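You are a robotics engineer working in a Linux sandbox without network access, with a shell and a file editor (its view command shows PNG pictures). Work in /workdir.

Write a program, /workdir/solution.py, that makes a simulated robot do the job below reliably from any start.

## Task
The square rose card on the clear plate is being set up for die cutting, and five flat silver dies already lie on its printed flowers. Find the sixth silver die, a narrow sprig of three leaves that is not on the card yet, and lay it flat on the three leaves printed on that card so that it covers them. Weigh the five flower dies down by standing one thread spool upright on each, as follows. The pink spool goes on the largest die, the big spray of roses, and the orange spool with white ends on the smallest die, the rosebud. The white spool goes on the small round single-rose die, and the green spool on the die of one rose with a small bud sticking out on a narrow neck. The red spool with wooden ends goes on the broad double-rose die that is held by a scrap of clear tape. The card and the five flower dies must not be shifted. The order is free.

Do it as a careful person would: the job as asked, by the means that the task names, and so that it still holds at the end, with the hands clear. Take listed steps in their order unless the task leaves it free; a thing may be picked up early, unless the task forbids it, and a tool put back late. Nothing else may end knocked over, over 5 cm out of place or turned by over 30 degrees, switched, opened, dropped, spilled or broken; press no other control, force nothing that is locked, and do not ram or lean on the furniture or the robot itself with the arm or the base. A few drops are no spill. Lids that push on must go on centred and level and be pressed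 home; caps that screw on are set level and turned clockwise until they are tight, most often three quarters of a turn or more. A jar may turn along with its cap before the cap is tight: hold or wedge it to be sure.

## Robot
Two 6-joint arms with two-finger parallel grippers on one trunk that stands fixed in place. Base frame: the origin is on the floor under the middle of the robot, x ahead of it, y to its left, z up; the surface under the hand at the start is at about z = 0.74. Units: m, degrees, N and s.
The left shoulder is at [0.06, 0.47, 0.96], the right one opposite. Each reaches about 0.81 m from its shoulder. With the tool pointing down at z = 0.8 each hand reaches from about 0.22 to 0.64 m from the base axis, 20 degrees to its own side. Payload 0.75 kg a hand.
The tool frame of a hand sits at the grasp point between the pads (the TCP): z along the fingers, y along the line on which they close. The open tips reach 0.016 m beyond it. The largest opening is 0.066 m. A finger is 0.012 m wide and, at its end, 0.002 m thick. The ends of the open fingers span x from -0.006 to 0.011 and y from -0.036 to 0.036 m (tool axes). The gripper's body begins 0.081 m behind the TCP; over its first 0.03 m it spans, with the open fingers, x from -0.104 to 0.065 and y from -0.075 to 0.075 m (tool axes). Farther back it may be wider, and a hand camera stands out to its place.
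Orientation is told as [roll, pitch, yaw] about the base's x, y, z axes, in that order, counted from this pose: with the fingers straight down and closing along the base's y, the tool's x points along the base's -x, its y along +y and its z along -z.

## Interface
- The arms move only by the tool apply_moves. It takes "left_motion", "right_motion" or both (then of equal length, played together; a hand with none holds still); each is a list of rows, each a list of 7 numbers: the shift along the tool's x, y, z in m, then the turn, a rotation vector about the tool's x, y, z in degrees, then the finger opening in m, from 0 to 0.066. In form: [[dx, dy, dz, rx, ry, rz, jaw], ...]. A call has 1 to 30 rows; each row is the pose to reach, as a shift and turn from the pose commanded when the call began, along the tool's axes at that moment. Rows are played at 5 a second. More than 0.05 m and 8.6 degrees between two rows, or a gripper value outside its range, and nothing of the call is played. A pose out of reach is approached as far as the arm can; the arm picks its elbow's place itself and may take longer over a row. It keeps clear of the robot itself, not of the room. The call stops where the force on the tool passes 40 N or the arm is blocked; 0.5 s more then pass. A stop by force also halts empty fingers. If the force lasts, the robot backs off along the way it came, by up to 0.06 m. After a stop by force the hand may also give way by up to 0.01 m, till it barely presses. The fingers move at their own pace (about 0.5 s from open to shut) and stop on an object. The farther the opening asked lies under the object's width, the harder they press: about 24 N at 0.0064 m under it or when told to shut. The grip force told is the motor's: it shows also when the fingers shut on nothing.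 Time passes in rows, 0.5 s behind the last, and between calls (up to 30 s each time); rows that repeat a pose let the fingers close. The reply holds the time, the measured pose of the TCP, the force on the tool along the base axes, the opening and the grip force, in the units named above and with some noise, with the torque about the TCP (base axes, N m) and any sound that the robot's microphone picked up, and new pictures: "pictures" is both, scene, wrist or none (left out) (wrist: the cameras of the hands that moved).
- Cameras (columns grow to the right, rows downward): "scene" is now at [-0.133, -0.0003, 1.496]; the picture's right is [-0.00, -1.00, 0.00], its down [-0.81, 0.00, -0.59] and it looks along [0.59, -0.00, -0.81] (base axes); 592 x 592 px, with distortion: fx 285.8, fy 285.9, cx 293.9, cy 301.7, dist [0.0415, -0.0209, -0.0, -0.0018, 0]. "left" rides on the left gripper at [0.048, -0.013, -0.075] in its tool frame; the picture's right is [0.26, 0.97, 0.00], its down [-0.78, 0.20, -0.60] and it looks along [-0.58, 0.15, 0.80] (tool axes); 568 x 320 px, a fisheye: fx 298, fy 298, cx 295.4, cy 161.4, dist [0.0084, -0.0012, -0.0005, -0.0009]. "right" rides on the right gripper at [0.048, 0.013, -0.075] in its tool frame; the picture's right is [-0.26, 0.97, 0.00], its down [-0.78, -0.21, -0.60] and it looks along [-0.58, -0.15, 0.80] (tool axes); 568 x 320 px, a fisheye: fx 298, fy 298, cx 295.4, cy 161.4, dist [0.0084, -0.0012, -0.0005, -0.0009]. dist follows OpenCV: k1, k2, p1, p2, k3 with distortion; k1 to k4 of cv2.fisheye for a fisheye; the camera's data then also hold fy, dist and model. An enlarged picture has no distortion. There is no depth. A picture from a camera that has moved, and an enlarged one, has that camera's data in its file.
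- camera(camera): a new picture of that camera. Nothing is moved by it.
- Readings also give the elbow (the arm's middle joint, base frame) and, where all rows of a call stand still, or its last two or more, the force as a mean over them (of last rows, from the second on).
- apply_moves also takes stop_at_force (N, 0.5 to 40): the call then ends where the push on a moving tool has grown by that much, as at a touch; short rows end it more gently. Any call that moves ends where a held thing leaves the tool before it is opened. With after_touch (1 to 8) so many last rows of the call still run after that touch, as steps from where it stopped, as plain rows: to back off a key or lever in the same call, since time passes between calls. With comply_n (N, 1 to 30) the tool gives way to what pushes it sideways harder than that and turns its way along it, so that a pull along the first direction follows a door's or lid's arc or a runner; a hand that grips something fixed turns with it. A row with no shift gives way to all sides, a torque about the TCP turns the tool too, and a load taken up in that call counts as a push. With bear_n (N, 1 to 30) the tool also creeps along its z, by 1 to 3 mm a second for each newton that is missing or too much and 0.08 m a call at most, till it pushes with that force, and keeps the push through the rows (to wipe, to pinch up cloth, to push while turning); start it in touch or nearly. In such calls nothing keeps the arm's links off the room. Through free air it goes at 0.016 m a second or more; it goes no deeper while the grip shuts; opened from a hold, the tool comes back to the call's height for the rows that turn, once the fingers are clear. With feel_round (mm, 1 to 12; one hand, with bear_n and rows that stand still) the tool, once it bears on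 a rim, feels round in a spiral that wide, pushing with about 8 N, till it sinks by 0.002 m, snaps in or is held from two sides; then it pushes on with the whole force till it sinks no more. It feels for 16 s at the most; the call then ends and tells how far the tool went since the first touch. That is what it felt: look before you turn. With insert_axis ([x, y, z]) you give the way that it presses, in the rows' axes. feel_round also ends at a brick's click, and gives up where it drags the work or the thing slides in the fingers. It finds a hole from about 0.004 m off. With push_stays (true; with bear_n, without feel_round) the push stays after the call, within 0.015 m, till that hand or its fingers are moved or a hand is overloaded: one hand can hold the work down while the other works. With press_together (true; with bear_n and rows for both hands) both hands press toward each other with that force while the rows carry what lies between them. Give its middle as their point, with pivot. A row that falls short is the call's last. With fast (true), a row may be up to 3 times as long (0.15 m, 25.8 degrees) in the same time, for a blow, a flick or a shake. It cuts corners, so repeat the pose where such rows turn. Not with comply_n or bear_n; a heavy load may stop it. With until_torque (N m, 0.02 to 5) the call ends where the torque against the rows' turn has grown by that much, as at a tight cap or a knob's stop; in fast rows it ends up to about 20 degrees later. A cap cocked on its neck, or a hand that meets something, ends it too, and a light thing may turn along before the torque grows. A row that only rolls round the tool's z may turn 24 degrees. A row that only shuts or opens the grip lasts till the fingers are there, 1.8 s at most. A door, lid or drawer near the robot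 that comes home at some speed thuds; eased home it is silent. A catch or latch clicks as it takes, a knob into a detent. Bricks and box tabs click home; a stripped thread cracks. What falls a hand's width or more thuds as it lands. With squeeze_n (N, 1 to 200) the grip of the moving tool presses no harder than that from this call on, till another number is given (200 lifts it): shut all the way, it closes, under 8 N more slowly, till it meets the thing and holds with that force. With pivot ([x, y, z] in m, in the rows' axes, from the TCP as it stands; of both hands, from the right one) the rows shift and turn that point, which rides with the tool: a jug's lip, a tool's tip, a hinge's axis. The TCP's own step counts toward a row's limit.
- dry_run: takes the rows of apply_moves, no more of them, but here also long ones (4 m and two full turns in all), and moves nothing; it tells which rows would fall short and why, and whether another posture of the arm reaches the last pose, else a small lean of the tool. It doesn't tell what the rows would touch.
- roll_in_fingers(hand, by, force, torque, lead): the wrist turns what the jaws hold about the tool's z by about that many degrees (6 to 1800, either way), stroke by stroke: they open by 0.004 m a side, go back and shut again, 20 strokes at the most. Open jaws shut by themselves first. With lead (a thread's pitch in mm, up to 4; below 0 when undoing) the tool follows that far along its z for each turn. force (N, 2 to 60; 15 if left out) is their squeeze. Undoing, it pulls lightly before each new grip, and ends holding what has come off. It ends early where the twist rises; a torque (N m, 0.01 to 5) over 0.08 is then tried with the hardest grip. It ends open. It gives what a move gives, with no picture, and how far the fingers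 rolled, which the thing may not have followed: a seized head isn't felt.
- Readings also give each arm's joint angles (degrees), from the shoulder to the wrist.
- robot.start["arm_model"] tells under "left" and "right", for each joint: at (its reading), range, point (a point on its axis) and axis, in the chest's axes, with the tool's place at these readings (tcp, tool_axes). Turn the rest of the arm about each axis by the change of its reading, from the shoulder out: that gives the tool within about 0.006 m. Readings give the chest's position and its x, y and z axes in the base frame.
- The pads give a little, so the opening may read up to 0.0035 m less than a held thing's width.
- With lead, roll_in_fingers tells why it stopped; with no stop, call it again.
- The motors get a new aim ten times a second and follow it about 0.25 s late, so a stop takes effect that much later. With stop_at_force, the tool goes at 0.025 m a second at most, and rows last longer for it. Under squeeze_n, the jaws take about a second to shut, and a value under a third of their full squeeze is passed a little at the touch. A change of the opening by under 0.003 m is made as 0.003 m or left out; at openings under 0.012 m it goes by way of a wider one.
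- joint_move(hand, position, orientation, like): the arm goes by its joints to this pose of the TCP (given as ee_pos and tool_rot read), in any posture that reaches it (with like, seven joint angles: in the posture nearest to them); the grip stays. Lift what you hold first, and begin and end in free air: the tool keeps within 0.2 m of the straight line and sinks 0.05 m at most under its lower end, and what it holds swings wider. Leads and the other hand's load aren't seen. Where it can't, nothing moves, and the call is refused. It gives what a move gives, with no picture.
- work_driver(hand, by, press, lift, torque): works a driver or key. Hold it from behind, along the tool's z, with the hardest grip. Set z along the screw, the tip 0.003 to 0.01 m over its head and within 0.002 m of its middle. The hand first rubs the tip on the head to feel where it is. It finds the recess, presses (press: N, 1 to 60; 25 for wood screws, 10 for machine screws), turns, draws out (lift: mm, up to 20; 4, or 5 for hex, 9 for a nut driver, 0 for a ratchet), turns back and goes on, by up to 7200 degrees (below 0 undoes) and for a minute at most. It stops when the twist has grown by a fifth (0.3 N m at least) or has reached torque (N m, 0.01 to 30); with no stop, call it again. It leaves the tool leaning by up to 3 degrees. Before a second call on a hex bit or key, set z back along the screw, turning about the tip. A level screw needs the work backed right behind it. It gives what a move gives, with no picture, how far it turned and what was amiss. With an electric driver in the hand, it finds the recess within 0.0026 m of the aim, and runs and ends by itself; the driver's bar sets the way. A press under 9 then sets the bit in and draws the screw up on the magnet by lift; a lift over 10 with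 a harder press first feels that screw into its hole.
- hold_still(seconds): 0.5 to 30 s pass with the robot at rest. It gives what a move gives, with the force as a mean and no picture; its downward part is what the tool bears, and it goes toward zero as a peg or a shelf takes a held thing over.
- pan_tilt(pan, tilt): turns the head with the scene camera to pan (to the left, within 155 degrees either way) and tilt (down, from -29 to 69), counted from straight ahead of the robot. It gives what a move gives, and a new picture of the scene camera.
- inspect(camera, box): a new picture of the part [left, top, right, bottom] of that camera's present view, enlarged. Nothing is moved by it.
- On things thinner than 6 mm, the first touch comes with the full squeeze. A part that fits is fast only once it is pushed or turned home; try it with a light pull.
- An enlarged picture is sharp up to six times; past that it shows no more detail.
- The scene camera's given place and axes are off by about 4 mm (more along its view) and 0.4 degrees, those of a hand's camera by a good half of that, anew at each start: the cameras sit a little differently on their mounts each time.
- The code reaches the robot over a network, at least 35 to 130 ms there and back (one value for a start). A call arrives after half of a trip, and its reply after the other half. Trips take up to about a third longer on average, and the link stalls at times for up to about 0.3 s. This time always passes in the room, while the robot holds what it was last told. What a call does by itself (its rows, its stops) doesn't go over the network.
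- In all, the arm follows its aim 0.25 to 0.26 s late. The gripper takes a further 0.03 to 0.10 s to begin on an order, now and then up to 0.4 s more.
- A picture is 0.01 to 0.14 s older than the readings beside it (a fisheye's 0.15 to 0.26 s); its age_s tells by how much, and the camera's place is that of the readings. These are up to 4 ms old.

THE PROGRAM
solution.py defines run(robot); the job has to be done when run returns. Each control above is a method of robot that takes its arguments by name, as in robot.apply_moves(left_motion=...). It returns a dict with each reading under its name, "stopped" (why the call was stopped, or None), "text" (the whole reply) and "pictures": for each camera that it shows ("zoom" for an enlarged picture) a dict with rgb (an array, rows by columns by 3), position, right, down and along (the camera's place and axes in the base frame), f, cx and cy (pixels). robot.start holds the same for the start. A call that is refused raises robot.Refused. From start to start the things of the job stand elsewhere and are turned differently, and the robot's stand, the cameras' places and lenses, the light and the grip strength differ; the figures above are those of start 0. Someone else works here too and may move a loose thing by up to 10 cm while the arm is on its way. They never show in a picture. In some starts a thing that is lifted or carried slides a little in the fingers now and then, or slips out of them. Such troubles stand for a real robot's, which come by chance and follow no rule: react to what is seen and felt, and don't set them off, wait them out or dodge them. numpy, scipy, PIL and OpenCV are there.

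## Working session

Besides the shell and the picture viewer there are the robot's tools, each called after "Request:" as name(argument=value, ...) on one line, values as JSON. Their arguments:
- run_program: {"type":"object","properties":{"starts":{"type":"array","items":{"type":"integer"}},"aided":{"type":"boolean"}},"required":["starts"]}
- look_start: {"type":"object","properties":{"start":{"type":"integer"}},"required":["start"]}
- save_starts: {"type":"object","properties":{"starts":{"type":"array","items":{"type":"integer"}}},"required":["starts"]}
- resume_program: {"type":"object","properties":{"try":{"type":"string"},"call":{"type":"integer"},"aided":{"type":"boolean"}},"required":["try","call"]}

Start 0 reads:
t: 0.0
left_ee_pos: [0.3239, 0.1432, 1.0623]
left_tool_rot: [0.5, 0.4, -0.1]
left_wrist_force: [0.2, 0.4, -0.1]
left_moment: [-0.01, 0.01, -0.01]
left_opening: 0.066
left_grasp_force: 0.0
left_joint angles: [51.1, 12.6, 0.0, 73.1, 0.0, 95.0, 50.9]
left_elbow: [0.138, 0.3741, 1.2399]
right_ee_pos: [0.3148, -0.1621, 1.0719]
right_tool_rot: [-0.6, 0.4, 0.1]
right_wrist_force: [-0.8, -0.7, -0.7]
right_moment: [0.05, 0.0, 0.01]
right_opening: 0.066
right_grasp_force: 0.0
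right_joint angles: [50.4, 8.4, 0.0, 77.0, 0.0, 95.2, 50.3]
right_elbow: [0.1259, -0.391, 1.248]
chest position: [0.0001, -0.0, 0.9599]
chest axes: [[1.0, -0.0002, 0.0], [0.0002, 1.0, 0.0], [0.0, 0.0, 1.0]]
head pan, tilt: [-0.3, 53.9]
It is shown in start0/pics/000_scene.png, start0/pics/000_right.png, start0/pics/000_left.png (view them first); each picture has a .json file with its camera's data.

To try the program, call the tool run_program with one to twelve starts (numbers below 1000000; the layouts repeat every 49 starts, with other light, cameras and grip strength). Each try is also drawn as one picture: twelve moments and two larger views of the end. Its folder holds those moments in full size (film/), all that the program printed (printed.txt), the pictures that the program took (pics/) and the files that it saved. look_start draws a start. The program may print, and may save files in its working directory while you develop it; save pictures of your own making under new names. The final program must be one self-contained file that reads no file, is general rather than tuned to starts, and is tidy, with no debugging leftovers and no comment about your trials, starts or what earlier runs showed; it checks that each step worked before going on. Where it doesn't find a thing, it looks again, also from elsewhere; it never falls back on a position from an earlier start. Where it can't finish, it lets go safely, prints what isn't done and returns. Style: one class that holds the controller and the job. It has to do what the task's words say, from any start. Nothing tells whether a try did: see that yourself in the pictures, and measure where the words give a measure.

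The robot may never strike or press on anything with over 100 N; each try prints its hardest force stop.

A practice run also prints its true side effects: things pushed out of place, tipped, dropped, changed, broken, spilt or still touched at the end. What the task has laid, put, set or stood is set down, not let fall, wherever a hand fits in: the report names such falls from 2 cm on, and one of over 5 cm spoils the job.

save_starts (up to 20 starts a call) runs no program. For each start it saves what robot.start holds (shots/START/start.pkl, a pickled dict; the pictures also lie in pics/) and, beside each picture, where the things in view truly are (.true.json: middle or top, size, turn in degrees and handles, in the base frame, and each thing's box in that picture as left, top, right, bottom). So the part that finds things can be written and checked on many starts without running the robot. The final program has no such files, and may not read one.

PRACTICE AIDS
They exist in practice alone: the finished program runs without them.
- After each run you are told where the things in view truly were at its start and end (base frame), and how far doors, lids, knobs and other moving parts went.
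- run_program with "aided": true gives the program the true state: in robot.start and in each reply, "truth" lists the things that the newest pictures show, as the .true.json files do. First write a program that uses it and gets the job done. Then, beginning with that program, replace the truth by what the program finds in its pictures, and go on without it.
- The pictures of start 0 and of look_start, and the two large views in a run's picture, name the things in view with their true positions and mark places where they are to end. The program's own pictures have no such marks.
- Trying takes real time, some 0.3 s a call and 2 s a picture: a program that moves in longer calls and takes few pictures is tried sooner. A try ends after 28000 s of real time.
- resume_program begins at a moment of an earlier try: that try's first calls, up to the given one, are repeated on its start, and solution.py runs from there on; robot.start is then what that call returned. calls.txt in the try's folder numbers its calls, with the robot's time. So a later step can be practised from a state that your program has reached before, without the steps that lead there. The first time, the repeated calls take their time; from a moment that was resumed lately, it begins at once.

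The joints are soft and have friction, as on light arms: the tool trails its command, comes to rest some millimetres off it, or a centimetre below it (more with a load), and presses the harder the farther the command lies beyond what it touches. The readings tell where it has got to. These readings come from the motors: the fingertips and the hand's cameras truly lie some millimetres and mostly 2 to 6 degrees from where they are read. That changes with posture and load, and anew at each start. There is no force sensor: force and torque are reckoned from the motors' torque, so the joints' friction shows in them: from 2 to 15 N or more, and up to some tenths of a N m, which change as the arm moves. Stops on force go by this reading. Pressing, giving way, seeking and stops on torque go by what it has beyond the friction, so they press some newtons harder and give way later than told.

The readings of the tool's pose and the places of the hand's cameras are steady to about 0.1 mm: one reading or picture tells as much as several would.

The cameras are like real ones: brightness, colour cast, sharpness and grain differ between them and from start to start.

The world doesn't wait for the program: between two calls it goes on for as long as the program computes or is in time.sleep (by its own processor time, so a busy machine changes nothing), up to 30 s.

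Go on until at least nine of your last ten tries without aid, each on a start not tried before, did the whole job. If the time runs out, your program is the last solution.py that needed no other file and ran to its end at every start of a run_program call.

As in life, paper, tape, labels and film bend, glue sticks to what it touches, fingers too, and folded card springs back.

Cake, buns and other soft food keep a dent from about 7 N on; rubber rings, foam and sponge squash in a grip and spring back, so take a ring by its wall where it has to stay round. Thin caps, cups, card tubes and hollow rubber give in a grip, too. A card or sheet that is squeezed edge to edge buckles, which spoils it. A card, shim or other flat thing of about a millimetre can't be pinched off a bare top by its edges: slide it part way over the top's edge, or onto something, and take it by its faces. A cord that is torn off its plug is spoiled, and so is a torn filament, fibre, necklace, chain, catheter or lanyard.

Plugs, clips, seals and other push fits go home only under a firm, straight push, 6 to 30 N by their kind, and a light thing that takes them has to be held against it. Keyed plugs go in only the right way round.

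```bash
cd /workdir; ls -laR . | head -50; cat start0/pics/*.json; nproc; free -g; python3 -c "import cv2, numpy, scipy; print(cv2.__version__, numpy.__version__, scipy.__version__)"
```

```text
.:
total 16
drwxr-xr-x  4 agent agent 4096 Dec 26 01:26 .
drwxr-xr-x 22 root  root  4096 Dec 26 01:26 ..
drwxr-xr-x  2 agent agent 4096 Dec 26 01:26 pics
drwxr-xr-x  3 agent agent 4096 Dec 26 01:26 start0

./pics:
total 8
drwxr-xr-x 2 agent agent 4096 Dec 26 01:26 .
drwxr-xr-x 4 agent agent 4096 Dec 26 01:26 ..

./start0:
total 12
drwxr-xr-x 3 agent agent 4096 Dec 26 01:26 .
drwxr-xr-x 4 agent agent 4096 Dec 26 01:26 ..
drwxr-xr-x 2 agent agent 4096 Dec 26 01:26 pics

./start0/pics:
total 960
drwxr-xr-x 2 agent agent   4096 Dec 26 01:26 .
drwxr-xr-x 3 agent agent   4096 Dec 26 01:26 ..
-rw-r--r-- 1 agent agent    274 Jan  1  1970 000_left.json
-rw-r--r-- 1 agent agent 237470 Jan  1  1970 000_left.png
-rw-r--r-- 1 agent agent    279 Jan  1  1970 000_right.json
-rw-r--r-- 1 agent agent 256125 Jan  1  1970 000_right.png
-rw-r--r-- 1 agent agent    273 Jan  1  1970 000_scene.json
-rw-r--r-- 1 agent agent 463511 Jan  1  1970 000_scene.png
{"position": [0.2767, 0.1296, 1.137], "right": [-0.253, 0.9675, 0.0092], "down": [0.7804, 0.1984, 0.5929], "along": [0.5718, 0.1572, -0.8053], "f": 298.0, "cx": 295.4, "cy": 161.4, "fy": 298.0, "dist": [0.0084, -0.0012, -0.0005, -0.0009], "model": "fisheye", "age_s": 0.173}{"position": [0.2684, -0.1491, 1.1467], "right": [0.2563, 0.9665, -0.0132], "down": [0.7795, -0.1986, 0.5942], "along": [0.5716, -0.1627, -0.8042], "f": 298.0, "cx": 295.4, "cy": 161.4, "fy": 298.0, "dist": [0.0084, -0.0012, -0.0005, -0.0009], "model": "fisheye", "age_s": 0.218}{"position": [-0.133, -0.0003, 1.496], "right": [-0.0047, -1.0, 0.0], "down": [-0.8078, 0.0038, -0.5895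], "along": [0.5895, -0.0028, -0.8078], "f": 285.8, "cx": 293.9, "cy": 301.7, "fy": 285.9, "dist": [0.0415, -0.0209, -0.0, -0.0018, 0], "model": "radial", "age_s": 0.025}2
               total        used        free      shared  buff/cache   available
Mem:               3           0           3           0           0           3
Swap:              0           0           0
4.12.0 2.3.5 1.16.1
```

View /workdir/start0/pics/000_scene.png

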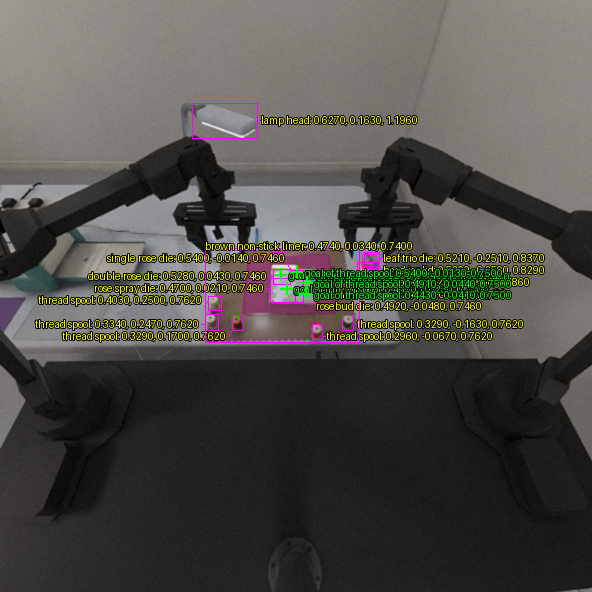

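View /workdir/start0/pics/000_right.png

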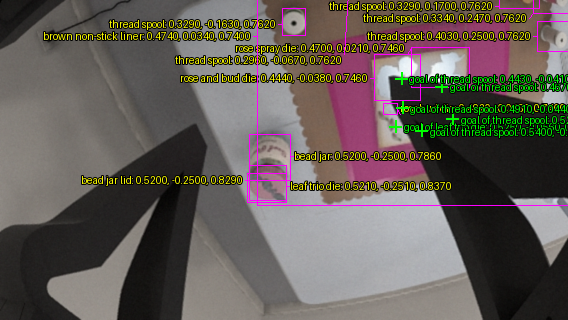

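View /workdir/start0/pics/000_left.png

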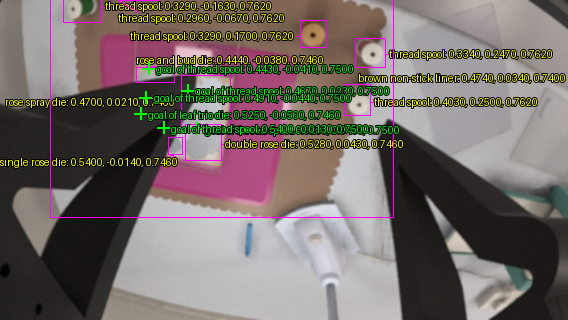

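Request:
save_starts(starts=[0,1,2,3,4,5,6,7,8,9,10,11,12,13,14,15,16,17,18,19])

```text
shots/0: start.pkl, pics/000_scene.true.json, pics/000_right.true.json, pics/000_left.true.json
shots/1: start.pkl, pics/000_scene.true.json, pics/000_right.true.json, pics/000_left.true.json
shots/2: start.pkl, pics/000_scene.true.json, pics/000_right.true.json, pics/000_left.true.json
shots/3: start.pkl, pics/000_scene.true.json, pics/000_right.true.json, pics/000_left.true.json
shots/4: start.pkl, pics/000_scene.true.json, pics/000_right.true.json, pics/000_left.true.json
shots/5: start.pkl, pics/000_scene.true.json, pics/000_right.true.json, pics/000_left.true.json
shots/6: start.pkl, pics/000_scene.true.json, pics/000_right.true.json, pics/000_left.true.json
shots/7: start.pkl, pics/000_scene.true.json, pics/000_right.true.json, pics/000_left.true.json
shots/8: start.pkl, pics/000_scene.true.json, pics/000_right.true.json, pics/000_left.true.json
shots/9: start.pkl, pics/000_scene.true.json, pics/000_right.true.json, pics/000_left.true.json
shots/10: start.pkl, pics/000_scene.true.json, pics/000_right.true.json, pics/000_left.true.json
shots/11: start.pkl, pics/000_scene.true.json, pics/000_right.true.json, pics/000_left.true.json
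shots/12: start.pkl, pics/000_scene.true.json, pics/000_right.true.json, pics/000_left.true.json
shots/13: start.pkl, pics/000_scene.true.json, pics/000_right.true.json, pics/000_left.true.json
shots/14: start.pkl, pics/000_scene.true.json, pics/000_right.true.json, pics/000_left.true.json
shots/15: start.pkl, pics/000_scene.true.json, pics/000_right.true.json, pics/000_left.true.json
shots/16: start.pkl, pics/000_scene.true.json, pics/000_right.true.json, pics/000_left.true.json
shots/17: start.pkl, pics/000_scene.true.json, pics/000_right.true.json, pics/000_left.true.json
shots/18: start.pkl, pics/000_scene.true.json, pics/000_right.true.json, pics/000_left.true.json
shots/19: start.pkl, pics/000_scene.true.json, pics/000_right.true.json, pics/000_left.true.json
```

Request:
look_start(start=1)

```text
t: 0.0
left_ee_pos: [0.3424, 0.0901, 1.0012]
left_tool_rot: [0.6, 0.3, -0.1]
left_wrist_force: [-1.3, -0.4, -0.3]
left_moment: [-0.01, -0.01, -0.02]
left_opening: 0.0659
left_grasp_force: 0.0
left_joint angles: [53.4, 23.9, 0.0, 67.9, 0.0, 88.9, 53.3]
left_elbow: [0.165, 0.3288, 1.2101]
right_ee_pos: [0.4527, -0.2691, 0.9659]
right_tool_rot: [-0.4, 0.6, 0.0]
right_wrist_force: [0.0, 0.5, 1.5]
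right_moment: [0.04, -0.05, -0.01]
right_opening: 0.0659
right_grasp_force: 0.0
right_joint angles: [27.1, 18.1, 0.0, 83.6, 0.0, 79.0, 27.1]
right_elbow: [0.1931, -0.402, 1.2269]
chest position: [0.0001, 0.0001, 0.9598]
chest axes: [[1.0, -0.0002, 0.0], [0.0002, 1.0, 0.0], [0.0, 0.0, 1.0]]
head pan, tilt: [1.1, 51.9]
pictures: runs/002_start1/pics/000_scene.png, runs/002_start1/pics/000_right.png, runs/002_start1/pics/000_left.png
```

```bash
cd /workdir; ls -R shots/0 runs; for f in shots/0/pics/*.true.json; do echo $f; cat $f; echo; done; python3 -c "
import pickle
d=pickle.load(open('shots/0/start.pkl','rb'))
for k,v in d.items():
    if k!='pictures': print(k, v)
for k,v in d['pictures'].items():
    print(k, {a:(b if a!='rgb' else b.shape) for a,b in v.items()})
"
```

```text
runs:
002_start1

runs/002_start1:
pics

runs/002_start1/pics:
000_left.json
000_left.png
000_right.json
000_right.png
000_scene.json
000_scene.png

shots/0:
pics
start.pkl

shots/0/pics:
000_left.json
000_left.png
000_left.true.json
000_right.json
000_right.png
000_right.true.json
000_scene.json
000_scene.png
000_scene.true.json
shots/0/pics/000_left.true.json
{"time_s": 0.0, "things": [{"name": "leaf trio die", "centre": [0.521, -0.251, 0.837], "size": [0.036, 0.064, 0.001], "yaw": -90.0, "tilt": 0, "foot_top_z": [0.836, 0.837]}, {"name": "leaves printed on the pink topper", "top": [0.525, -0.056, 0.746], "size": [0.04, 0.067], "yaw": -92.0}, {"name": "thread spool", "centre": [0.334, 0.247, 0.762], "size": [0.028, 0.028, 0.043], "yaw": 1.0, "tilt": 0, "foot_top_z": [0.74, 0.783], "box": [355, 38, 385, 67]}, {"name": "rose spray die", "centre": [0.47, 0.021, 0.746], "size": [0.106, 0.106, 0.001], "yaw": -92.0, "tilt": 0, "foot_top_z": [0.746, 0.747], "box": [181, 75, 230, 130]}, {"name": "thread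 spool", "centre": [0.329, -0.163, 0.762], "size": [0.028, 0.028, 0.043], "yaw": -43.0, "tilt": 0, "foot_top_z": [0.74, 0.783], "box": [63, -9, 101, 22]}, {"name": "rose and bud die", "centre": [0.444, -0.038, 0.746], "size": [0.065, 0.061, 0.001], "yaw": -92.0, "tilt": 0, "foot_top_z": [0.746, 0.747], "box": [136, 67, 174, 82]}, {"name": "thread spool", "centre": [0.329, 0.17, 0.762], "size": [0.028, 0.028, 0.043], "yaw": 46.0, "tilt": 0, "foot_top_z": [0.74, 0.783], "box": [300, 20, 326, 47]}, {"name": "double rose die", "centre": [0.528, 0.043, 0.746], "size": [0.058, 0.068, 0.001], "yaw": -92.0, "tilt": 0, "foot_top_z": [0.746, 0.747], "box": [185, 124, 221, 160]}, {"name": "thread spool", "centre": [0.403, 0.25, 0.762], "size": [0.028, 0.028, 0.043], "yaw": 99.0, "tilt": 0, "foot_top_z": [0.74, 0.783], "box": [344, 84, 370, 115]}, {"name": "single rose die", "centre": [0.54, -0.014, 0.746], "size": [0.042, 0.04, 0.001], "yaw": -92.0, "tilt": 0, "foot_top_z": [0.746, 0.747], "box": [168, 137, 182, 154]}, {"name": "thread spool", "centre": [0.296, -0.067, 0.762], "size": [0.028, 0.028, 0.043], "yaw": 156.0, "tilt": 0, "foot_top_z": [0.74, 0.783], "box": [118, -32, 158, 0]}, {"name": "rosebud die", "centre": [0.492, -0.048, 0.746], "size": [0.032, 0.028, 0.001], "yaw": -92.0, "tilt": 0, "foot_top_z": [0.746, 0.747]}, {"name": "bead jar lid", "centre": [0.52, -0.25, 0.829], "size": [0.051, 0.051, 0.015], "yaw": -90.0, "tilt": 0, "foot_top_z": [0.821, 0.836]}, {"name": "lamp head", "centre": [0.627, 0.163, 1.196], "handles": [[0.593, 0.114, 1.198]], "moves": "turns", "axis": [-0.82, 0.58, 0.0], "pivot": [0.673, 0.228, 1.197], "now": -0.0, "shut_open": [0.0, 60.0]}, {"name": "bead jar", "centre": [0.52, -0.25, 0.786], "size": [0.06, 0.06, 0.093], "yaw": -90.0, "tilt": 0,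 "foot_top_z": [0.74, 0.833]}, {"name": "brown non-stick liner", "centre": [0.474, 0.034, 0.74], "size": [0.46, 0.394, 0.0], "yaw": -90.0, "tilt": 0, "foot_top_z": [0.74, 0.74], "box": [50, -56, 393, 217]}]}
shots/0/pics/000_right.true.json
{"time_s": 0.0, "things": [{"name": "leaf trio die", "centre": [0.521, -0.251, 0.837], "size": [0.036, 0.064, 0.001], "yaw": -90.0, "tilt": 0, "foot_top_z": [0.836, 0.837], "box": [247, 173, 286, 202]}, {"name": "leaves printed on the pink topper", "top": [0.525, -0.056, 0.746], "size": [0.04, 0.067], "yaw": -92.0}, {"name": "thread spool", "centre": [0.334, 0.247, 0.762], "size": [0.028, 0.028, 0.043], "yaw": 1.0, "tilt": 0, "foot_top_z": [0.74, 0.783], "box": [533, -24, 572, 13]}, {"name": "rose spray die", "centre": [0.47, 0.021, 0.746], "size": [0.106, 0.106, 0.001], "yaw": -92.0, "tilt": 0, "foot_top_z": [0.746, 0.747], "box": [411, 47, 469, 87]}, {"name": "thread spool", "centre": [0.329, -0.163, 0.762], "size": [0.028, 0.028, 0.043], "yaw": -43.0, "tilt": 0, "foot_top_z": [0.74, 0.783], "box": [282, 8, 305, 35]}, {"name": "rose and bud die", "centre": [0.444, -0.038, 0.746], "size": [0.065, 0.061, 0.001], "yaw": -92.0, "tilt": 0, "foot_top_z": [0.746, 0.747], "box": [374, 54, 420, 100]}, {"name": "thread spool", "centre": [0.329, 0.17, 0.762], "size": [0.028, 0.028, 0.043], "yaw": 46.0, "tilt": 0, "foot_top_z": [0.74, 0.783], "box": [499, -26, 539, 8]}, {"name": "double rose die", "centre": [0.528, 0.043, 0.746], "size": [0.058, 0.068, 0.001], "yaw": -92.0, "tilt": 0, "foot_top_z": [0.746, 0.747]}, {"name": "thread spool", "centre": [0.403, 0.25, 0.762], "size": [0.028, 0.028, 0.043], "yaw": 99.0, "tilt": 0, "foot_top_z": [0.74, 0.783], "box": [537, 21, 569, 51]}, {"name": "single rose die", "centre": [0.54, -0.014, 0.746], "size":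 [0.042, 0.04, 0.001], "yaw": -92.0, "tilt": 0, "foot_top_z": [0.746, 0.747]}, {"name": "thread spool", "centre": [0.296, -0.067, 0.762], "size": [0.028, 0.028, 0.043], "yaw": 156.0, "tilt": 0, "foot_top_z": [0.74, 0.783], "box": [348, -33, 381, -7]}, {"name": "rosebud die", "centre": [0.492, -0.048, 0.746], "size": [0.032, 0.028, 0.001], "yaw": -92.0, "tilt": 0, "foot_top_z": [0.746, 0.747], "box": [383, 103, 397, 114]}, {"name": "bead jar lid", "centre": [0.52, -0.25, 0.829], "size": [0.051, 0.051, 0.015], "yaw": -90.0, "tilt": 0, "foot_top_z": [0.821, 0.836], "box": [249, 165, 286, 200]}, {"name": "lamp head", "centre": [0.627, 0.163, 1.196], "handles": [[0.593, 0.114, 1.198]], "moves": "turns", "axis": [-0.82, 0.58, 0.0], "pivot": [0.673, 0.228, 1.197], "now": -0.0, "shut_open": [0.0, 60.0]}, {"name": "bead jar", "centre": [0.52, -0.25, 0.786], "size": [0.06, 0.06, 0.093], "yaw": -90.0, "tilt": 0, "foot_top_z": [0.74, 0.833], "box": [249, 134, 290, 180]}, {"name": "brown non-stick liner", "centre": [0.474, 0.034, 0.74], "size": [0.46, 0.394, 0.0], "yaw": -90.0, "tilt": 0, "foot_top_z": [0.74, 0.74], "box": [257, -96, 586, 205]}]}
shots/0/pics/000_scene.true.json
{"time_s": 0.0, "things": [{"name": "leaf trio die", "centre": [0.521, -0.251, 0.837], "size": [0.036, 0.064, 0.001], "yaw": -90.0, "tilt": 0, "foot_top_z": [0.836, 0.837], "box": [364, 252, 379, 266]}, {"name": "leaves printed on the pink topper", "top": [0.525, -0.056, 0.746], "size": [0.04, 0.067], "yaw": -92.0}, {"name": "thread spool", "centre": [0.334, 0.247, 0.762], "size": [0.028, 0.028, 0.043], "yaw": 1.0, "tilt": 0, "foot_top_z": [0.74, 0.783], "box": [205, 314, 218, 330]}, {"name": "rose spray die", "centre": [0.47, 0.021, 0.746], "size": [0.106, 0.106, 0.001], "yaw": -92.0, "tilt": 0, "foot_top_z":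 [0.746, 0.747], "box": [270, 278, 303, 302]}, {"name": "thread spool", "centre": [0.329, -0.163, 0.762], "size": [0.028, 0.028, 0.043], "yaw": -43.0, "tilt": 0, "foot_top_z": [0.74, 0.783], "box": [342, 315, 353, 330]}, {"name": "rose and bud die", "centre": [0.444, -0.038, 0.746], "size": [0.065, 0.061, 0.001], "yaw": -92.0, "tilt": 0, "foot_top_z": [0.746, 0.747], "box": [295, 288, 315, 303]}, {"name": "thread spool", "centre": [0.329, 0.17, 0.762], "size": [0.028, 0.028, 0.043], "yaw": 46.0, "tilt": 0, "foot_top_z": [0.74, 0.783], "box": [232, 315, 243, 330]}, {"name": "double rose die", "centre": [0.528, 0.043, 0.746], "size": [0.058, 0.068, 0.001], "yaw": -92.0, "tilt": 0, "foot_top_z": [0.746, 0.747], "box": [273, 269, 290, 284]}, {"name": "thread spool", "centre": [0.403, 0.25, 0.762], "size": [0.028, 0.028, 0.043], "yaw": 99.0, "tilt": 0, "foot_top_z": [0.74, 0.783], "box": [208, 296, 221, 310]}, {"name": "single rose die", "centre": [0.54, -0.014, 0.746], "size": [0.042, 0.04, 0.001], "yaw": -92.0, "tilt": 0, "foot_top_z": [0.746, 0.747], "box": [291, 270, 303, 278]}, {"name": "thread spool", "centre": [0.296, -0.067, 0.762], "size": [0.028, 0.028, 0.043], "yaw": 156.0, "tilt": 0, "foot_top_z": [0.74, 0.783], "box": [312, 324, 322, 339]}, {"name": "rosebud die", "centre": [0.492, -0.048, 0.746], "size": [0.032, 0.028, 0.001], "yaw": -92.0, "tilt": 0, "foot_top_z": [0.746, 0.747], "box": [302, 282, 312, 287]}, {"name": "bead jar lid", "centre": [0.52, -0.25, 0.829], "size": [0.051, 0.051, 0.015], "yaw": -90.0, "tilt": 0, "foot_top_z": [0.821, 0.836], "box": [362, 254, 379, 268]}, {"name": "lamp head", "centre": [0.627, 0.163, 1.196], "handles": [[0.593, 0.114, 1.198]], "moves": "turns", "axis": [-0.82, 0.58, 0.0], "pivot": [0.673, 0.228, 1.197], "now": -0.0, "shut_open":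 [0.0, 60.0], "box": [192, 103, 257, 138]}, {"name": "bead jar", "centre": [0.52, -0.25, 0.786], "size": [0.06, 0.06, 0.093], "yaw": -90.0, "tilt": 0, "foot_top_z": [0.74, 0.833], "box": [357, 262, 378, 285]}, {"name": "brown non-stick liner", "centre": [0.474, 0.034, 0.74], "size": [0.46, 0.394, 0.0], "yaw": -90.0, "tilt": 0, "foot_top_z": [0.74, 0.74], "box": [205, 248, 359, 342]}]}
stopped None
text t: 0.0
left_ee_pos: [0.3239, 0.1432, 1.0623]
left_tool_rot: [0.5, 0.4, -0.1]
left_wrist_force: [0.2, 0.4, -0.1]
left_moment: [-0.01, 0.01, -0.01]
left_opening: 0.066
left_grasp_force: 0.0
left_joint angles: [51.1, 12.6, 0.0, 73.1, 0.0, 95.0, 50.9]
left_elbow: [0.138, 0.3741, 1.2399]
right_ee_pos: [0.3148, -0.1621, 1.0719]
right_tool_rot: [-0.6, 0.4, 0.1]
right_wrist_force: [-0.8, -0.7, -0.7]
right_moment: [0.05, 0.0, 0.01]
right_opening: 0.066
right_grasp_force: 0.0
right_joint angles: [50.4, 8.4, 0.0, 77.0, 0.0, 95.2, 50.3]
right_elbow: [0.1259, -0.391, 1.248]
chest position: [0.0001, -0.0, 0.9599]
chest axes: [[1.0, -0.0002, 0.0], [0.0002, 1.0, 0.0], [0.0, 0.0, 1.0]]
head pan, tilt: [-0.3, 53.9]
t 0.0
left_ee_pos [0.3239, 0.1432, 1.0623]
left_tool_rot [0.5, 0.4, -0.1]
left_wrist_force [0.2, 0.4, -0.1]
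left_moment [-0.01, 0.01, -0.01]
left_opening 0.066
left_grasp_force 0.0
left_joint angles [51.1, 12.6, 0.0, 73.1, 0.0, 95.0, 50.9]
left_elbow [0.138, 0.3741, 1.2399]
right_ee_pos [0.3148, -0.1621, 1.0719]
right_tool_rot [-0.6, 0.4, 0.1]
right_wrist_force [-0.8, -0.7, -0.7]
right_moment [0.05, 0.0, 0.01]
right_opening 0.066
right_grasp_force 0.0
right_joint angles [50.4, 8.4, 0.0, 77.0, 0.0, 95.2, 50.3]
right_elbow [0.1259, -0.391, 1.248]
chest position [0.0001, -0.0, 0.9599]
chest axes [[1.0, -0.0002, 0.0], [0.0002, 1.0, 0.0], [0.0, 0.0, 1.0]]
head pan, tilt [-0.3, 53.9]
arm_model {'left': {'at': [51.07, 12.57, 0.0, 73.14, 0.01, 94.99, 50.94], 'range': [[-175.0, 175.0], [-104.0, 70.0], [0.0, 0.0], [2.0, 178.0], [-175.0, 175.0], [-105.0, 126.0], [-175.0, 175.0]], 'point': [[0.06, 0.47, -0.048], [0.06, 0.47, 0.0], [0.06, 0.47, 0.0], [0.1376, 0.374, 0.2798], [0.2629, 0.2188, 0.2948], [0.3255, 0.1412, 0.3022], [0.3247, 0.1422, 0.1975]], 'axis': [[0.0, 0.0, -1.0], [0.7779, 0.6283, 0.0], [0.0, 0.0, 0.0], [0.7779, 0.6283, 0.0], [-0.6266, 0.7758, -0.0747], [0.778, 0.6283, -0.0002], [0.0079, -0.0096, 0.9999]], 'slides': [False, False, False, False, False, False, False], 'tcp': [0.324, 0.1431, 0.1025], 'tool_axes': [[-1.0, 0.0015, 0.0071], [0.0016, 1.0, 0.0095], [-0.0071, 0.0095, -0.9999]]}, 'right': {'at': [50.41, 8.44, 0.0, 77.04, -0.03, 95.23, 50.29], 'range': [[-175.0, 175.0], [-104.0, 70.0], [0.0, 0.0], [2.0, 178.0], [-175.0, 175.0], [-105.0, 126.0], [-175.0, 175.0]], 'point': [[0.06, -0.47, -0.0481], [0.06, -0.47, 0.0], [0.06, -0.47, 0.0], [0.1256, -0.3907, 0.288], [0.2527, -0.237, 0.3038], [0.3162, -0.1602, 0.3116], [0.3154, -0.1612, 0.2069]], 'axis': [[0.0, 0.0, 1.0], [-0.7707, 0.6372, 0.0], [0.0, 0.0, 0.0], [-0.7707, 0.6372, 0.0], [0.6353, 0.7683, 0.0788], [-0.7706, 0.6373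, -0.0005], [-0.0075, -0.0098, -0.9999]], 'slides': [False, False, False, False, False, False, False], 'tcp': [0.3148, -0.1621, 0.1119], 'tool_axes': [[-1.0, -0.0014, 0.0067], [-0.0014, 1.0, -0.0098], [-0.0067, -0.0098, -0.9999]]}}
scene {'position': array([-1.330e-01, -3.000e-04,  1.496e+00]), 'right': array([-0.0047, -1.    ,  0.    ]), 'down': array([-0.8078,  0.0038, -0.5895]), 'along': array([ 0.5895, -0.0028, -0.8078]), 'f': 285.8, 'cx': 293.9, 'cy': 301.7, 'fy': 285.9, 'dist': array([ 0.0415, -0.0209, -0.    , -0.0018,  0.    ]), 'model': 'radial', 'age_s': 0.025, 'rgb': (592, 592, 3)}
right {'position': array([ 0.2684, -0.1491,  1.1467]), 'right': array([ 0.2563,  0.9665, -0.0132]), 'down': array([ 0.7795, -0.1986,  0.5942]), 'along': array([ 0.5716, -0.1627, -0.8042]), 'f': 298.0, 'cx': 295.4, 'cy': 161.4, 'fy': 298.0, 'dist': array([ 0.0084, -0.0012, -0.0005, -0.0009]), 'model': 'fisheye', 'age_s': 0.218, 'rgb': (320, 568, 3)}
left {'position': array([0.2767, 0.1296, 1.137 ]), 'right': array([-0.253 ,  0.9675,  0.0092]), 'down': array([0.7804, 0.1984, 0.5929]), 'along': array([ 0.5718,  0.1572, -0.8053]), 'f': 298.0, 'cx': 295.4, 'cy': 161.4, 'fy': 298.0, 'dist': array([ 0.0084, -0.0012, -0.0005, -0.0009]), 'model': 'fisheye', 'age_s': 0.173, 'rgb': (320, 568, 3)}
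```

View /workdir/runs/002_start1/pics/000_scene.png

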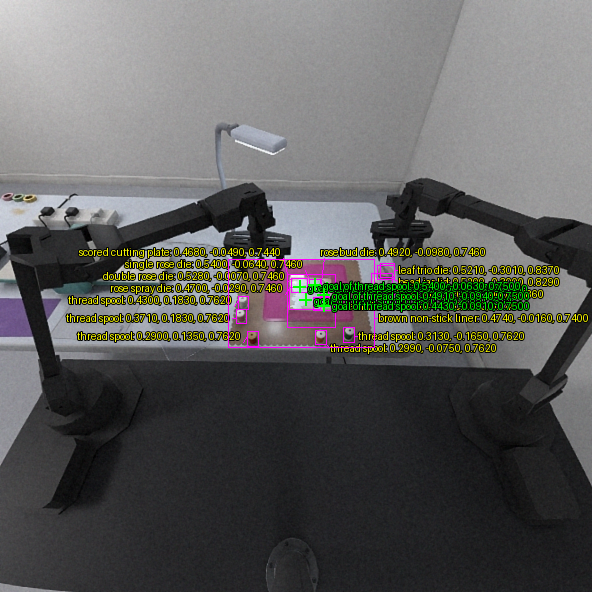

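Request:
save_starts(starts=[20,21,22,23,24,25,26,27,28,29,30,31,32,33,34,35,36,37,38,39])

```text
shots/20: start.pkl, pics/000_scene.true.json, pics/000_right.true.json, pics/000_left.true.json
shots/21: start.pkl, pics/000_scene.true.json, pics/000_right.true.json, pics/000_left.true.json
shots/22: start.pkl, pics/000_scene.true.json, pics/000_right.true.json, pics/000_left.true.json
shots/23: start.pkl, pics/000_scene.true.json, pics/000_right.true.json, pics/000_left.true.json
shots/24: start.pkl, pics/000_scene.true.json, pics/000_right.true.json, pics/000_left.true.json
shots/25: start.pkl, pics/000_scene.true.json, pics/000_right.true.json, pics/000_left.true.json
shots/26: start.pkl, pics/000_scene.true.json, pics/000_right.true.json, pics/000_left.true.json
shots/27: start.pkl, pics/000_scene.true.json, pics/000_right.true.json, pics/000_left.true.json
shots/28: start.pkl, pics/000_scene.true.json, pics/000_right.true.json, pics/000_left.true.json
shots/29: start.pkl, pics/000_scene.true.json, pics/000_right.true.json, pics/000_left.true.json
shots/30: start.pkl, pics/000_scene.true.json, pics/000_right.true.json, pics/000_left.true.json
shots/31: start.pkl, pics/000_scene.true.json, pics/000_right.true.json, pics/000_left.true.json
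shots/32: start.pkl, pics/000_scene.true.json, pics/000_right.true.json, pics/000_left.true.json
shots/33: start.pkl, pics/000_scene.true.json, pics/000_right.true.json, pics/000_left.true.json
shots/34: start.pkl, pics/000_scene.true.json, pics/000_right.true.json, pics/000_left.true.json
shots/35: start.pkl, pics/000_scene.true.json, pics/000_right.true.json, pics/000_left.true.json
shots/36: start.pkl, pics/000_scene.true.json, pics/000_right.true.json, pics/000_left.true.json
shots/37: start.pkl, pics/000_scene.true.json, pics/000_right.true.json, pics/000_left.true.json
shots/38: start.pkl, pics/000_scene.true.json, pics/000_right.true.json, pics/000_left.true.json
shots/39: start.pkl, pics/000_scene.true.json, pics/000_right.true.json, pics/000_left.true.json
```

```bash
cd /workdir; cat > tab.py <<'E'
import json,pickle,sys
for s in range(0,40):
    th={}
    sp=[]
    for c in ['scene','left','right']:
        for t in json.load(open(f'shots/{s}/pics/000_{c}.true.json'))['things']:
            if t['name']=='thread spool':
                k=tuple(t['centre'][:2])
                if k not in sp: sp.append(k)
            else: th[t['name']]=t
    d=pickle.load(open(f'shots/{s}/start.pkl','rb'))
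    def f(n):
        t=th.get(n)
        if not t: return None
        return (t.get('centre') or t.get('top'), t.get('yaw'))
    print(s,'leaf',f('leaf trio die'),'lid',f('bead jar lid'),'print',f('leaves printed on the pink topper'),'lamp',f('lamp head'))
    print('    ',sp, d['chest position'], [n for n in th if n not in ('leaf trio die','bead jar lid','leaves printed on the pink topper','lamp head','bead jar','rose spray die','rose and bud die','double rose die','single rose die','rosebud die','brown non-stick liner')])
E
python3 tab.py
```

```text
0 leaf ([0.521, -0.251, 0.837], -90.0) lid ([0.52, -0.25, 0.829], -90.0) print ([0.525, -0.056, 0.746], -92.0) lamp ([0.627, 0.163, 1.196], None)
     [(0.334, 0.247), (0.329, -0.163), (0.329, 0.17), (0.403, 0.25), (0.296, -0.067)] [0.0001, -0.0, 0.9599] []
1 leaf ([0.521, -0.301, 0.837], -90.0) lid ([0.52, -0.3, 0.829], -90.0) print ([0.525, -0.106, 0.746], -92.0) lamp None
     [(0.371, 0.183), (0.313, -0.165), (0.29, 0.135), (0.43, 0.183), (0.299, -0.075)] [0.0001, 0.0001, 0.9598] ['scored cutting plate']
2 leaf ([0.471, -0.251, 0.837], -90.0) lid ([0.47, -0.25, 0.829], -90.0) print ([0.475, -0.056, 0.746], -92.0) lamp ([0.577, 0.163, 1.196], None)
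     [(0.263, 0.217), (0.255, -0.078), (0.243, 0.069), (0.289, 0.153), (0.269, -0.019)] [0.0001, -0.0001, 0.9599] ['scored cutting plate']
3 leaf ([0.521, -0.201, 0.837], -90.0) lid ([0.52, -0.2, 0.829], -90.0) print ([0.525, -0.006, 0.746], -92.0) lamp ([0.627, 0.213, 1.196], None)
     [(0.334, 0.269), (0.316, -0.114), (0.334, 0.149), (0.452, 0.262), (0.308, 0.052)] [0.0, 0.0, 0.96] []
4 leaf ([0.471, -0.301, 0.837], -90.0) lid ([0.47, -0.3, 0.829], -90.0) print ([0.475, -0.106, 0.746], -92.0) lamp ([0.577, 0.113, 1.196], None)
     [(0.242, 0.082), (0.276, -0.217), (0.27, 0.018), (0.38, 0.198), (0.263, -0.121)] [0.0002, -0.0001, 0.9599] ['scored cutting plate']
5 leaf ([0.521, -0.251, 0.837], -90.0) lid None print ([0.525, -0.056, 0.746], -92.0) lamp ([0.627, 0.163, 1.196], None)
     [(0.296, 0.212), (0.348, -0.177), (0.324, 0.148), (0.388, 0.229), (0.313, -0.041)] [0.0001, -0.0001, 0.9598] ['scored cutting plate', 'pink rose topper card']
6 leaf ([0.521, -0.251, 0.837], -90.0) lid ([0.52, -0.25, 0.829], -90.0) print ([0.525, -0.056, 0.746], -92.0) lamp ([0.627, 0.163, 1.196], None)
     [(0.322, 0.175), (0.333, -0.134), (0.315, 0.113), (0.401, 0.232), (0.306, -0.06)] [-0.0002, 0.0001, 0.9599] []
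7 leaf ([0.471, -0.251, 0.837], -90.0) lid ([0.47, -0.25, 0.829], -90.0) print ([0.475, -0.056, 0.746], -92.0) lamp ([0.577, 0.163, 1.196], None)
     [(0.283, 0.24), (0.277, -0.088), (0.283, 0.156), (0.344, 0.209), (0.275, -0.02)] [0.0, -0.0001, 0.9599] []
8 leaf ([0.571, -0.201, 0.837], -90.0) lid None print ([0.575, -0.006, 0.746], -92.0) lamp ([0.677, 0.213, 1.196], None)
     [(0.364, 0.29), (0.364, -0.053), (0.358, 0.125), (0.425, 0.296), (0.352, 0.052)] [-0.0001, -0.0, 0.9601] ['scored cutting plate', 'pink rose topper card']
9 leaf ([0.521, -0.251, 0.837], -90.0) lid None print ([0.525, -0.056, 0.746], -92.0) lamp ([0.627, 0.163, 1.196], None)
     [(0.309, 0.158), (0.311, -0.162), (0.331, 0.089), (0.369, 0.201), (0.304, -0.014)] [0.0001, 0.0001, 0.9603] ['scored cutting plate', 'pink rose topper card']
10 leaf ([0.521, -0.251, 0.837], -90.0) lid None print ([0.525, -0.056, 0.746], -92.0) lamp None
     [(0.331, 0.206), (0.3, -0.18), (0.297, 0.086), (0.388, 0.231), (0.317, -0.051)] [0.0001, 0.0, 0.9598] ['scored cutting plate', 'pink rose topper card', 'pink silicone mat']
11 leaf ([0.471, -0.201, 0.837], -90.0) lid None print ([0.475, -0.006, 0.746], -92.0) lamp ([0.577, 0.213, 1.196], None)
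     [(0.245, 0.265), (0.262, -0.062), (0.247, 0.197), (0.317, 0.298), (0.256, 0.049)] [0.0, -0.0, 0.96] ['lamp switch', 'white task lamp', 'clear grid ruler']
12 leaf ([0.521, -0.251, 0.837], -90.0) lid None print ([0.525, -0.056, 0.746], -92.0) lamp None
     [(0.297, 0.15), (0.301, -0.076), (0.333, 0.064), (0.387, 0.22), (0.327, -0.008)] [-0.0001, -0.0001, 0.96] ['scored cutting plate', 'pink rose topper card', 'pink silicone mat']
13 leaf ([0.471, -0.251, 0.837], -90.0) lid ([0.47, -0.25, 0.829], -90.0) print ([0.475, -0.056, 0.746], -92.0) lamp ([0.577, 0.163, 1.196], None)
     [(0.256, 0.239), (0.274, -0.098), (0.273, 0.122), (0.328, 0.206), (0.279, -0.018)] [0.0002, -0.0001, 0.96] ['scored cutting plate']
14 leaf ([0.521, -0.201, 0.837], -90.0) lid ([0.52, -0.2, 0.829], -90.0) print ([0.525, -0.006, 0.746], -92.0) lamp ([0.627, 0.213, 1.196], None)
     [(0.341, 0.208), (0.342, -0.074), (0.319, 0.156), (0.384, 0.297), (0.335, 0.039)] [-0.0001, 0.0001, 0.96] []
15 leaf ([0.571, -0.301, 0.837], -90.0) lid None print ([0.575, -0.106, 0.746], -92.0) lamp None
     [(0.397, 0.192), (0.367, -0.222), (0.367, 0.071), (0.482, 0.156), (0.353, -0.064)] [-0.0001, -0.0, 0.9599] ['scored cutting plate', 'pink rose topper card', 'pink silicone mat']
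16 leaf ([0.521, -0.251, 0.837], -90.0) lid ([0.52, -0.25, 0.829], -90.0) print ([0.525, -0.056, 0.746], -92.0) lamp None
     [(0.333, 0.184), (0.331, -0.144), (0.325, 0.129), (0.416, 0.229), (0.307, -0.07)] [0.0001, -0.0, 0.9599] ['scored cutting plate', 'pink rose topper card']
17 leaf ([0.521, -0.201, 0.837], -90.0) lid None print ([0.525, -0.006, 0.746], -92.0) lamp ([0.627, 0.213, 1.196], None)
     [(0.304, 0.233), (0.317, -0.065), (0.319, 0.109), (0.445, 0.268), (0.324, -0.007)] [-0.0001, -0.0001, 0.9599] ['scored cutting plate', 'pink rose topper card']
18 leaf ([0.521, -0.251, 0.837], -90.0) lid None print ([0.525, -0.056, 0.746], -92.0) lamp ([0.627, 0.163, 1.196], None)
     [(0.305, 0.242), (0.375, -0.178), (0.315, 0.129), (0.441, 0.226), (0.331, -0.085)] [0.0, 0.0, 0.9599] ['scored cutting plate', 'pink rose topper card']
19 leaf ([0.471, -0.301, 0.837], -90.0) lid ([0.47, -0.3, 0.829], -90.0) print ([0.475, -0.106, 0.746], -92.0) lamp ([0.577, 0.113, 1.196], None)
     [(0.322, 0.156), (0.266, -0.169), (0.246, 0.07), (0.395, 0.196), (0.283, -0.07)] [-0.0, -0.0001, 0.9599] []
20 leaf ([0.471, -0.251, 0.837], -90.0) lid ([0.47, -0.25, 0.829], -90.0) print ([0.475, -0.056, 0.746], -92.0) lamp ([0.577, 0.163, 1.196], None)
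     [(0.27, 0.17), (0.283, -0.068), (0.245, 0.061), (0.37, 0.227), (0.276, -0.016)] [-0.0001, -0.0001, 0.9599] []
21 leaf ([0.571, -0.201, 0.837], -90.0) lid None print ([0.575, -0.006, 0.746], -92.0) lamp None
     [(0.36, 0.264), (0.356, -0.016), (0.382, 0.143), (0.421, 0.297), (0.368, 0.041)] [0.0002, -0.0002, 0.9601] ['scored cutting plate', 'pink rose topper card', 'pink silicone mat']
22 leaf ([0.521, -0.251, 0.837], -90.0) lid ([0.52, -0.25, 0.829], -90.0) print ([0.525, -0.056, 0.746], -92.0) lamp ([0.627, 0.163, 1.196], None)
     [(0.307, 0.159), (0.328, -0.166), (0.32, 0.059), (0.391, 0.243), (0.322, -0.07)] [-0.0002, 0.0001, 0.96] []
23 leaf ([0.471, -0.251, 0.837], -90.0) lid ([0.47, -0.25, 0.829], -90.0) print ([0.475, -0.056, 0.746], -92.0) lamp None
     [(0.276, 0.148), (0.247, -0.12), (0.255, 0.088), (0.317, 0.209), (0.275, -0.015)] [0.0001, 0.0001, 0.96] ['low-tack tape piece']
24 leaf ([0.521, -0.251, 0.837], -90.0) lid None print ([0.525, -0.056, 0.746], -92.0) lamp ([0.627, 0.163, 1.196], None)
     [(0.294, 0.19), (0.33, -0.178), (0.338, 0.102), (0.358, 0.223), (0.334, -0.079)] [-0.0001, -0.0001, 0.9599] ['scored cutting plate', 'pink rose topper card']
25 leaf ([0.571, -0.301, 0.837], -90.0) lid ([0.57, -0.3, 0.829], -90.0) print ([0.575, -0.106, 0.746], -92.0) lamp None
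     [(0.399, 0.155), (0.436, -0.228), (0.382, 0.078), (0.452, 0.145), (0.352, -0.136)] [0.0002, -0.0, 0.9601] ['scored cutting plate']
26 leaf ([0.521, -0.201, 0.837], -90.0) lid None print ([0.525, -0.006, 0.746], -92.0) lamp ([0.627, 0.213, 1.196], None)
     [(0.304, 0.199), (0.386, -0.129), (0.297, 0.143), (0.402, 0.276), (0.299, -0.01)] [-0.0001, -0.0002, 0.96] ['scored cutting plate', 'pink rose topper card']
27 leaf ([0.471, -0.251, 0.837], -90.0) lid None print ([0.475, -0.056, 0.746], -92.0) lamp None
     [(0.27, 0.235), (0.286, -0.17), (0.28, 0.144), (0.347, 0.199), (0.261, -0.076)] [0.0, 0.0002, 0.9598] ['low-tack tape piece', 'scored cutting plate', 'pink rose topper card']
28 leaf ([0.571, -0.301, 0.837], -90.0) lid ([0.57, -0.3, 0.829], -90.0) print ([0.575, -0.106, 0.746], -92.0) lamp None
     [(0.366, 0.103), (0.387, -0.183), (0.375, 0.038), (0.49, 0.15), (0.38, -0.123)] [0.0001, -0.0, 0.96] ['scored cutting plate']
29 leaf ([0.521, -0.201, 0.837], -90.0) lid None print ([0.525, -0.006, 0.746], -92.0) lamp None
     [(0.297, 0.275), (0.342, -0.119), (0.296, 0.158), (0.361, 0.28), (0.316, -0.072)] [0.0001, -0.0002, 0.9599] ['scored cutting plate', 'pink rose topper card', 'pink silicone mat']
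30 leaf ([0.571, -0.201, 0.837], -90.0) lid None print ([0.575, -0.006, 0.746], -92.0) lamp None
     [(0.354, 0.289), (0.373, -0.11), (0.364, 0.183), (0.501, 0.265), (0.356, 0.002)] [-0.0001, 0.0, 0.9599] ['scored cutting plate', 'pink rose topper card', 'pink silicone mat']
31 leaf ([0.521, -0.251, 0.837], -90.0) lid ([0.52, -0.25, 0.829], -90.0) print ([0.525, -0.056, 0.746], -92.0) lamp None
     [(0.299, 0.227), (0.337, -0.175), (0.325, 0.092), (0.399, 0.222), (0.301, -0.008)] [-0.0003, -0.0001, 0.9601] ['scored cutting plate']
32 leaf ([0.521, -0.251, 0.837], -90.0) lid ([0.52, -0.25, 0.829], -90.0) print ([0.525, -0.056, 0.746], -92.0) lamp ([0.627, 0.163, 1.196], None)
     [(0.295, 0.174), (0.363, -0.174), (0.321, 0.075), (0.441, 0.248), (0.323, -0.015)] [-0.0002, -0.0001, 0.96] []
33 leaf ([0.521, -0.251, 0.837], -90.0) lid ([0.52, -0.25, 0.829], -90.0) print ([0.525, -0.056, 0.746], -92.0) lamp ([0.627, 0.163, 1.196], None)
     [(0.318, 0.22), (0.337, -0.173), (0.306, 0.119), (0.441, 0.21), (0.322, -0.023)] [0.0002, -0.0001, 0.96] []
34 leaf ([0.571, -0.201, 0.837], -90.0) lid None print ([0.575, -0.006, 0.746], -92.0) lamp None
     [(0.356, 0.227), (0.385, -0.113), (0.345, 0.123), (0.486, 0.299), (0.382, 0.022)] [-0.0001, 0.0, 0.9598] ['scored cutting plate', 'pink rose topper card', 'pink silicone mat']
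35 leaf ([0.521, -0.301, 0.837], -90.0) lid ([0.52, -0.3, 0.829], -90.0) print ([0.525, -0.106, 0.746], -92.0) lamp ([0.627, 0.113, 1.196], None)
     [(0.336, 0.083), (0.302, -0.226), (0.332, 0.027), (0.391, 0.18), (0.317, -0.128)] [0.0001, -0.0001, 0.96] []
36 leaf ([0.471, -0.251, 0.837], -90.0) lid ([0.47, -0.25, 0.829], -90.0) print ([0.475, -0.056, 0.746], -92.0) lamp None
     [(0.302, 0.22), (0.25, -0.103), (0.242, 0.161), (0.355, 0.244), (0.26, -0.012)] [-0.0001, 0.0, 0.9601] ['low-tack tape piece']
37 leaf ([0.471, -0.201, 0.837], -90.0) lid ([0.47, -0.2, 0.829], -90.0) print ([0.475, -0.006, 0.746], -92.0) lamp None
     [(0.257, 0.269), (0.332, -0.12), (0.244, 0.169), (0.373, 0.282), (0.268, -0.03)] [0.0001, -0.0001, 0.96] ['lamp switch', 'white task lamp']
38 leaf ([0.521, -0.201, 0.837], -90.0) lid None print ([0.525, -0.006, 0.746], -92.0) lamp None
     [(0.309, 0.266), (0.336, -0.033), (0.295, 0.158), (0.36, 0.283), (0.335, 0.029)] [0.0002, 0.0, 0.9599] ['scored cutting plate', 'pink rose topper card', 'low-tack tape piece']
39 leaf ([0.471, -0.251, 0.837], -90.0) lid ([0.47, -0.25, 0.829], -90.0) print ([0.475, -0.056, 0.746], -92.0) lamp ([0.577, 0.163, 1.196], None)
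     [(0.264, 0.235), (0.286, -0.178), (0.252, 0.091), (0.379, 0.224), (0.265, -0.098)] [0.0001, 0.0001, 0.9597] ['scored cutting plate']
```

Request:
save_starts(starts=[40,41,42,43,44,45,46,47,48])

```text
shots/40: start.pkl, pics/000_scene.true.json, pics/000_right.true.json, pics/000_left.true.json
shots/41: start.pkl, pics/000_scene.true.json, pics/000_right.true.json, pics/000_left.true.json
shots/42: start.pkl, pics/000_scene.true.json, pics/000_right.true.json, pics/000_left.true.json
shots/43: start.pkl, pics/000_scene.true.json, pics/000_right.true.json, pics/000_left.true.json
shots/44: start.pkl, pics/000_scene.true.json, pics/000_right.true.json, pics/000_left.true.json
shots/45: start.pkl, pics/000_scene.true.json, pics/000_right.true.json, pics/000_left.true.json
shots/46: start.pkl, pics/000_scene.true.json, pics/000_right.true.json, pics/000_left.true.json
shots/47: start.pkl, pics/000_scene.true.json, pics/000_right.true.json, pics/000_left.true.json
shots/48: start.pkl, pics/000_scene.true.json, pics/000_right.true.json, pics/000_left.true.json
```

```bash
cd /workdir; cat > solution.py <<'E'
import numpy as np, pickle
from scipy.spatial.transform import Rotation as Rot
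R0=np.diag([-1.,1,-1])
def rot(rpy): return Rot.from_euler('xyz',rpy,degrees=True).as_matrix()@R0
def run(robot):
    print([m for m in dir(robot) if not m.startswith('_')])
    print(robot.start.keys())
    r=robot.joint_move(hand='left',position=[0.3,0.33,1.05],orientation=[0,0,0]); print(r['text'])
    r=robot.joint_move(hand='right',position=[0.3,-0.4,1.05],orientation=[0,0,0]); print(r['text'])
    r=robot.camera(camera='scene'); print(r['text'])
    r=robot.inspect(camera='scene',box=[190,210,400,360]); print(r['text']); print({k:(v if k!='rgb' else v.shape) for k,v in r['pictures']['zoom'].items()})
    r=robot.inspect(camera='scene',box=[245,240,345,340]); print({k:(v if k!='rgb' else v.shape) for k,v in r['pictures']['zoom'].items()})
    r=robot.inspect(camera='scene',box=[330,220,410,300]); print({k:(v if k!='rgb' else v.shape) for k,v in r['pictures']['zoom'].items()})
    r=robot.joint_move(hand='right',position=[0.47,-0.25,0.92],orientation=[0,0,0]); print(r['text'])
    r=robot.camera(camera='right'); print(r['text'])
    r=robot.inspect(camera='right',box=[200,40,400,240]); print({k:(v if k!='rgb' else v.shape) for k,v in r['pictures']['zoom'].items()})
    r=robot.joint_move(hand='right',position=[0.44,0,0.88],orientation=[0,0,0]); print(r['text'])
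    r=robot.camera(camera='right'); print(r['text'])
    r=robot.inspect(camera='right',box=[120,0,440,320]); print({k:(v if k!='rgb' else v.shape) for k,v in r['pictures']['zoom'].items()})
    r=robot.joint_move(hand='right',position=[0.47,0,0.88],orientation=[0,30,0]); print(r['text'])
    r=robot.camera(camera='right'); print(r['text'])
    r=robot.inspect(camera='right',box=[120,0,440,320]); print({k:(v if k!='rgb' else v.shape) for k,v in r['pictures']['zoom'].items()})
E
```

```text
(no output)
```

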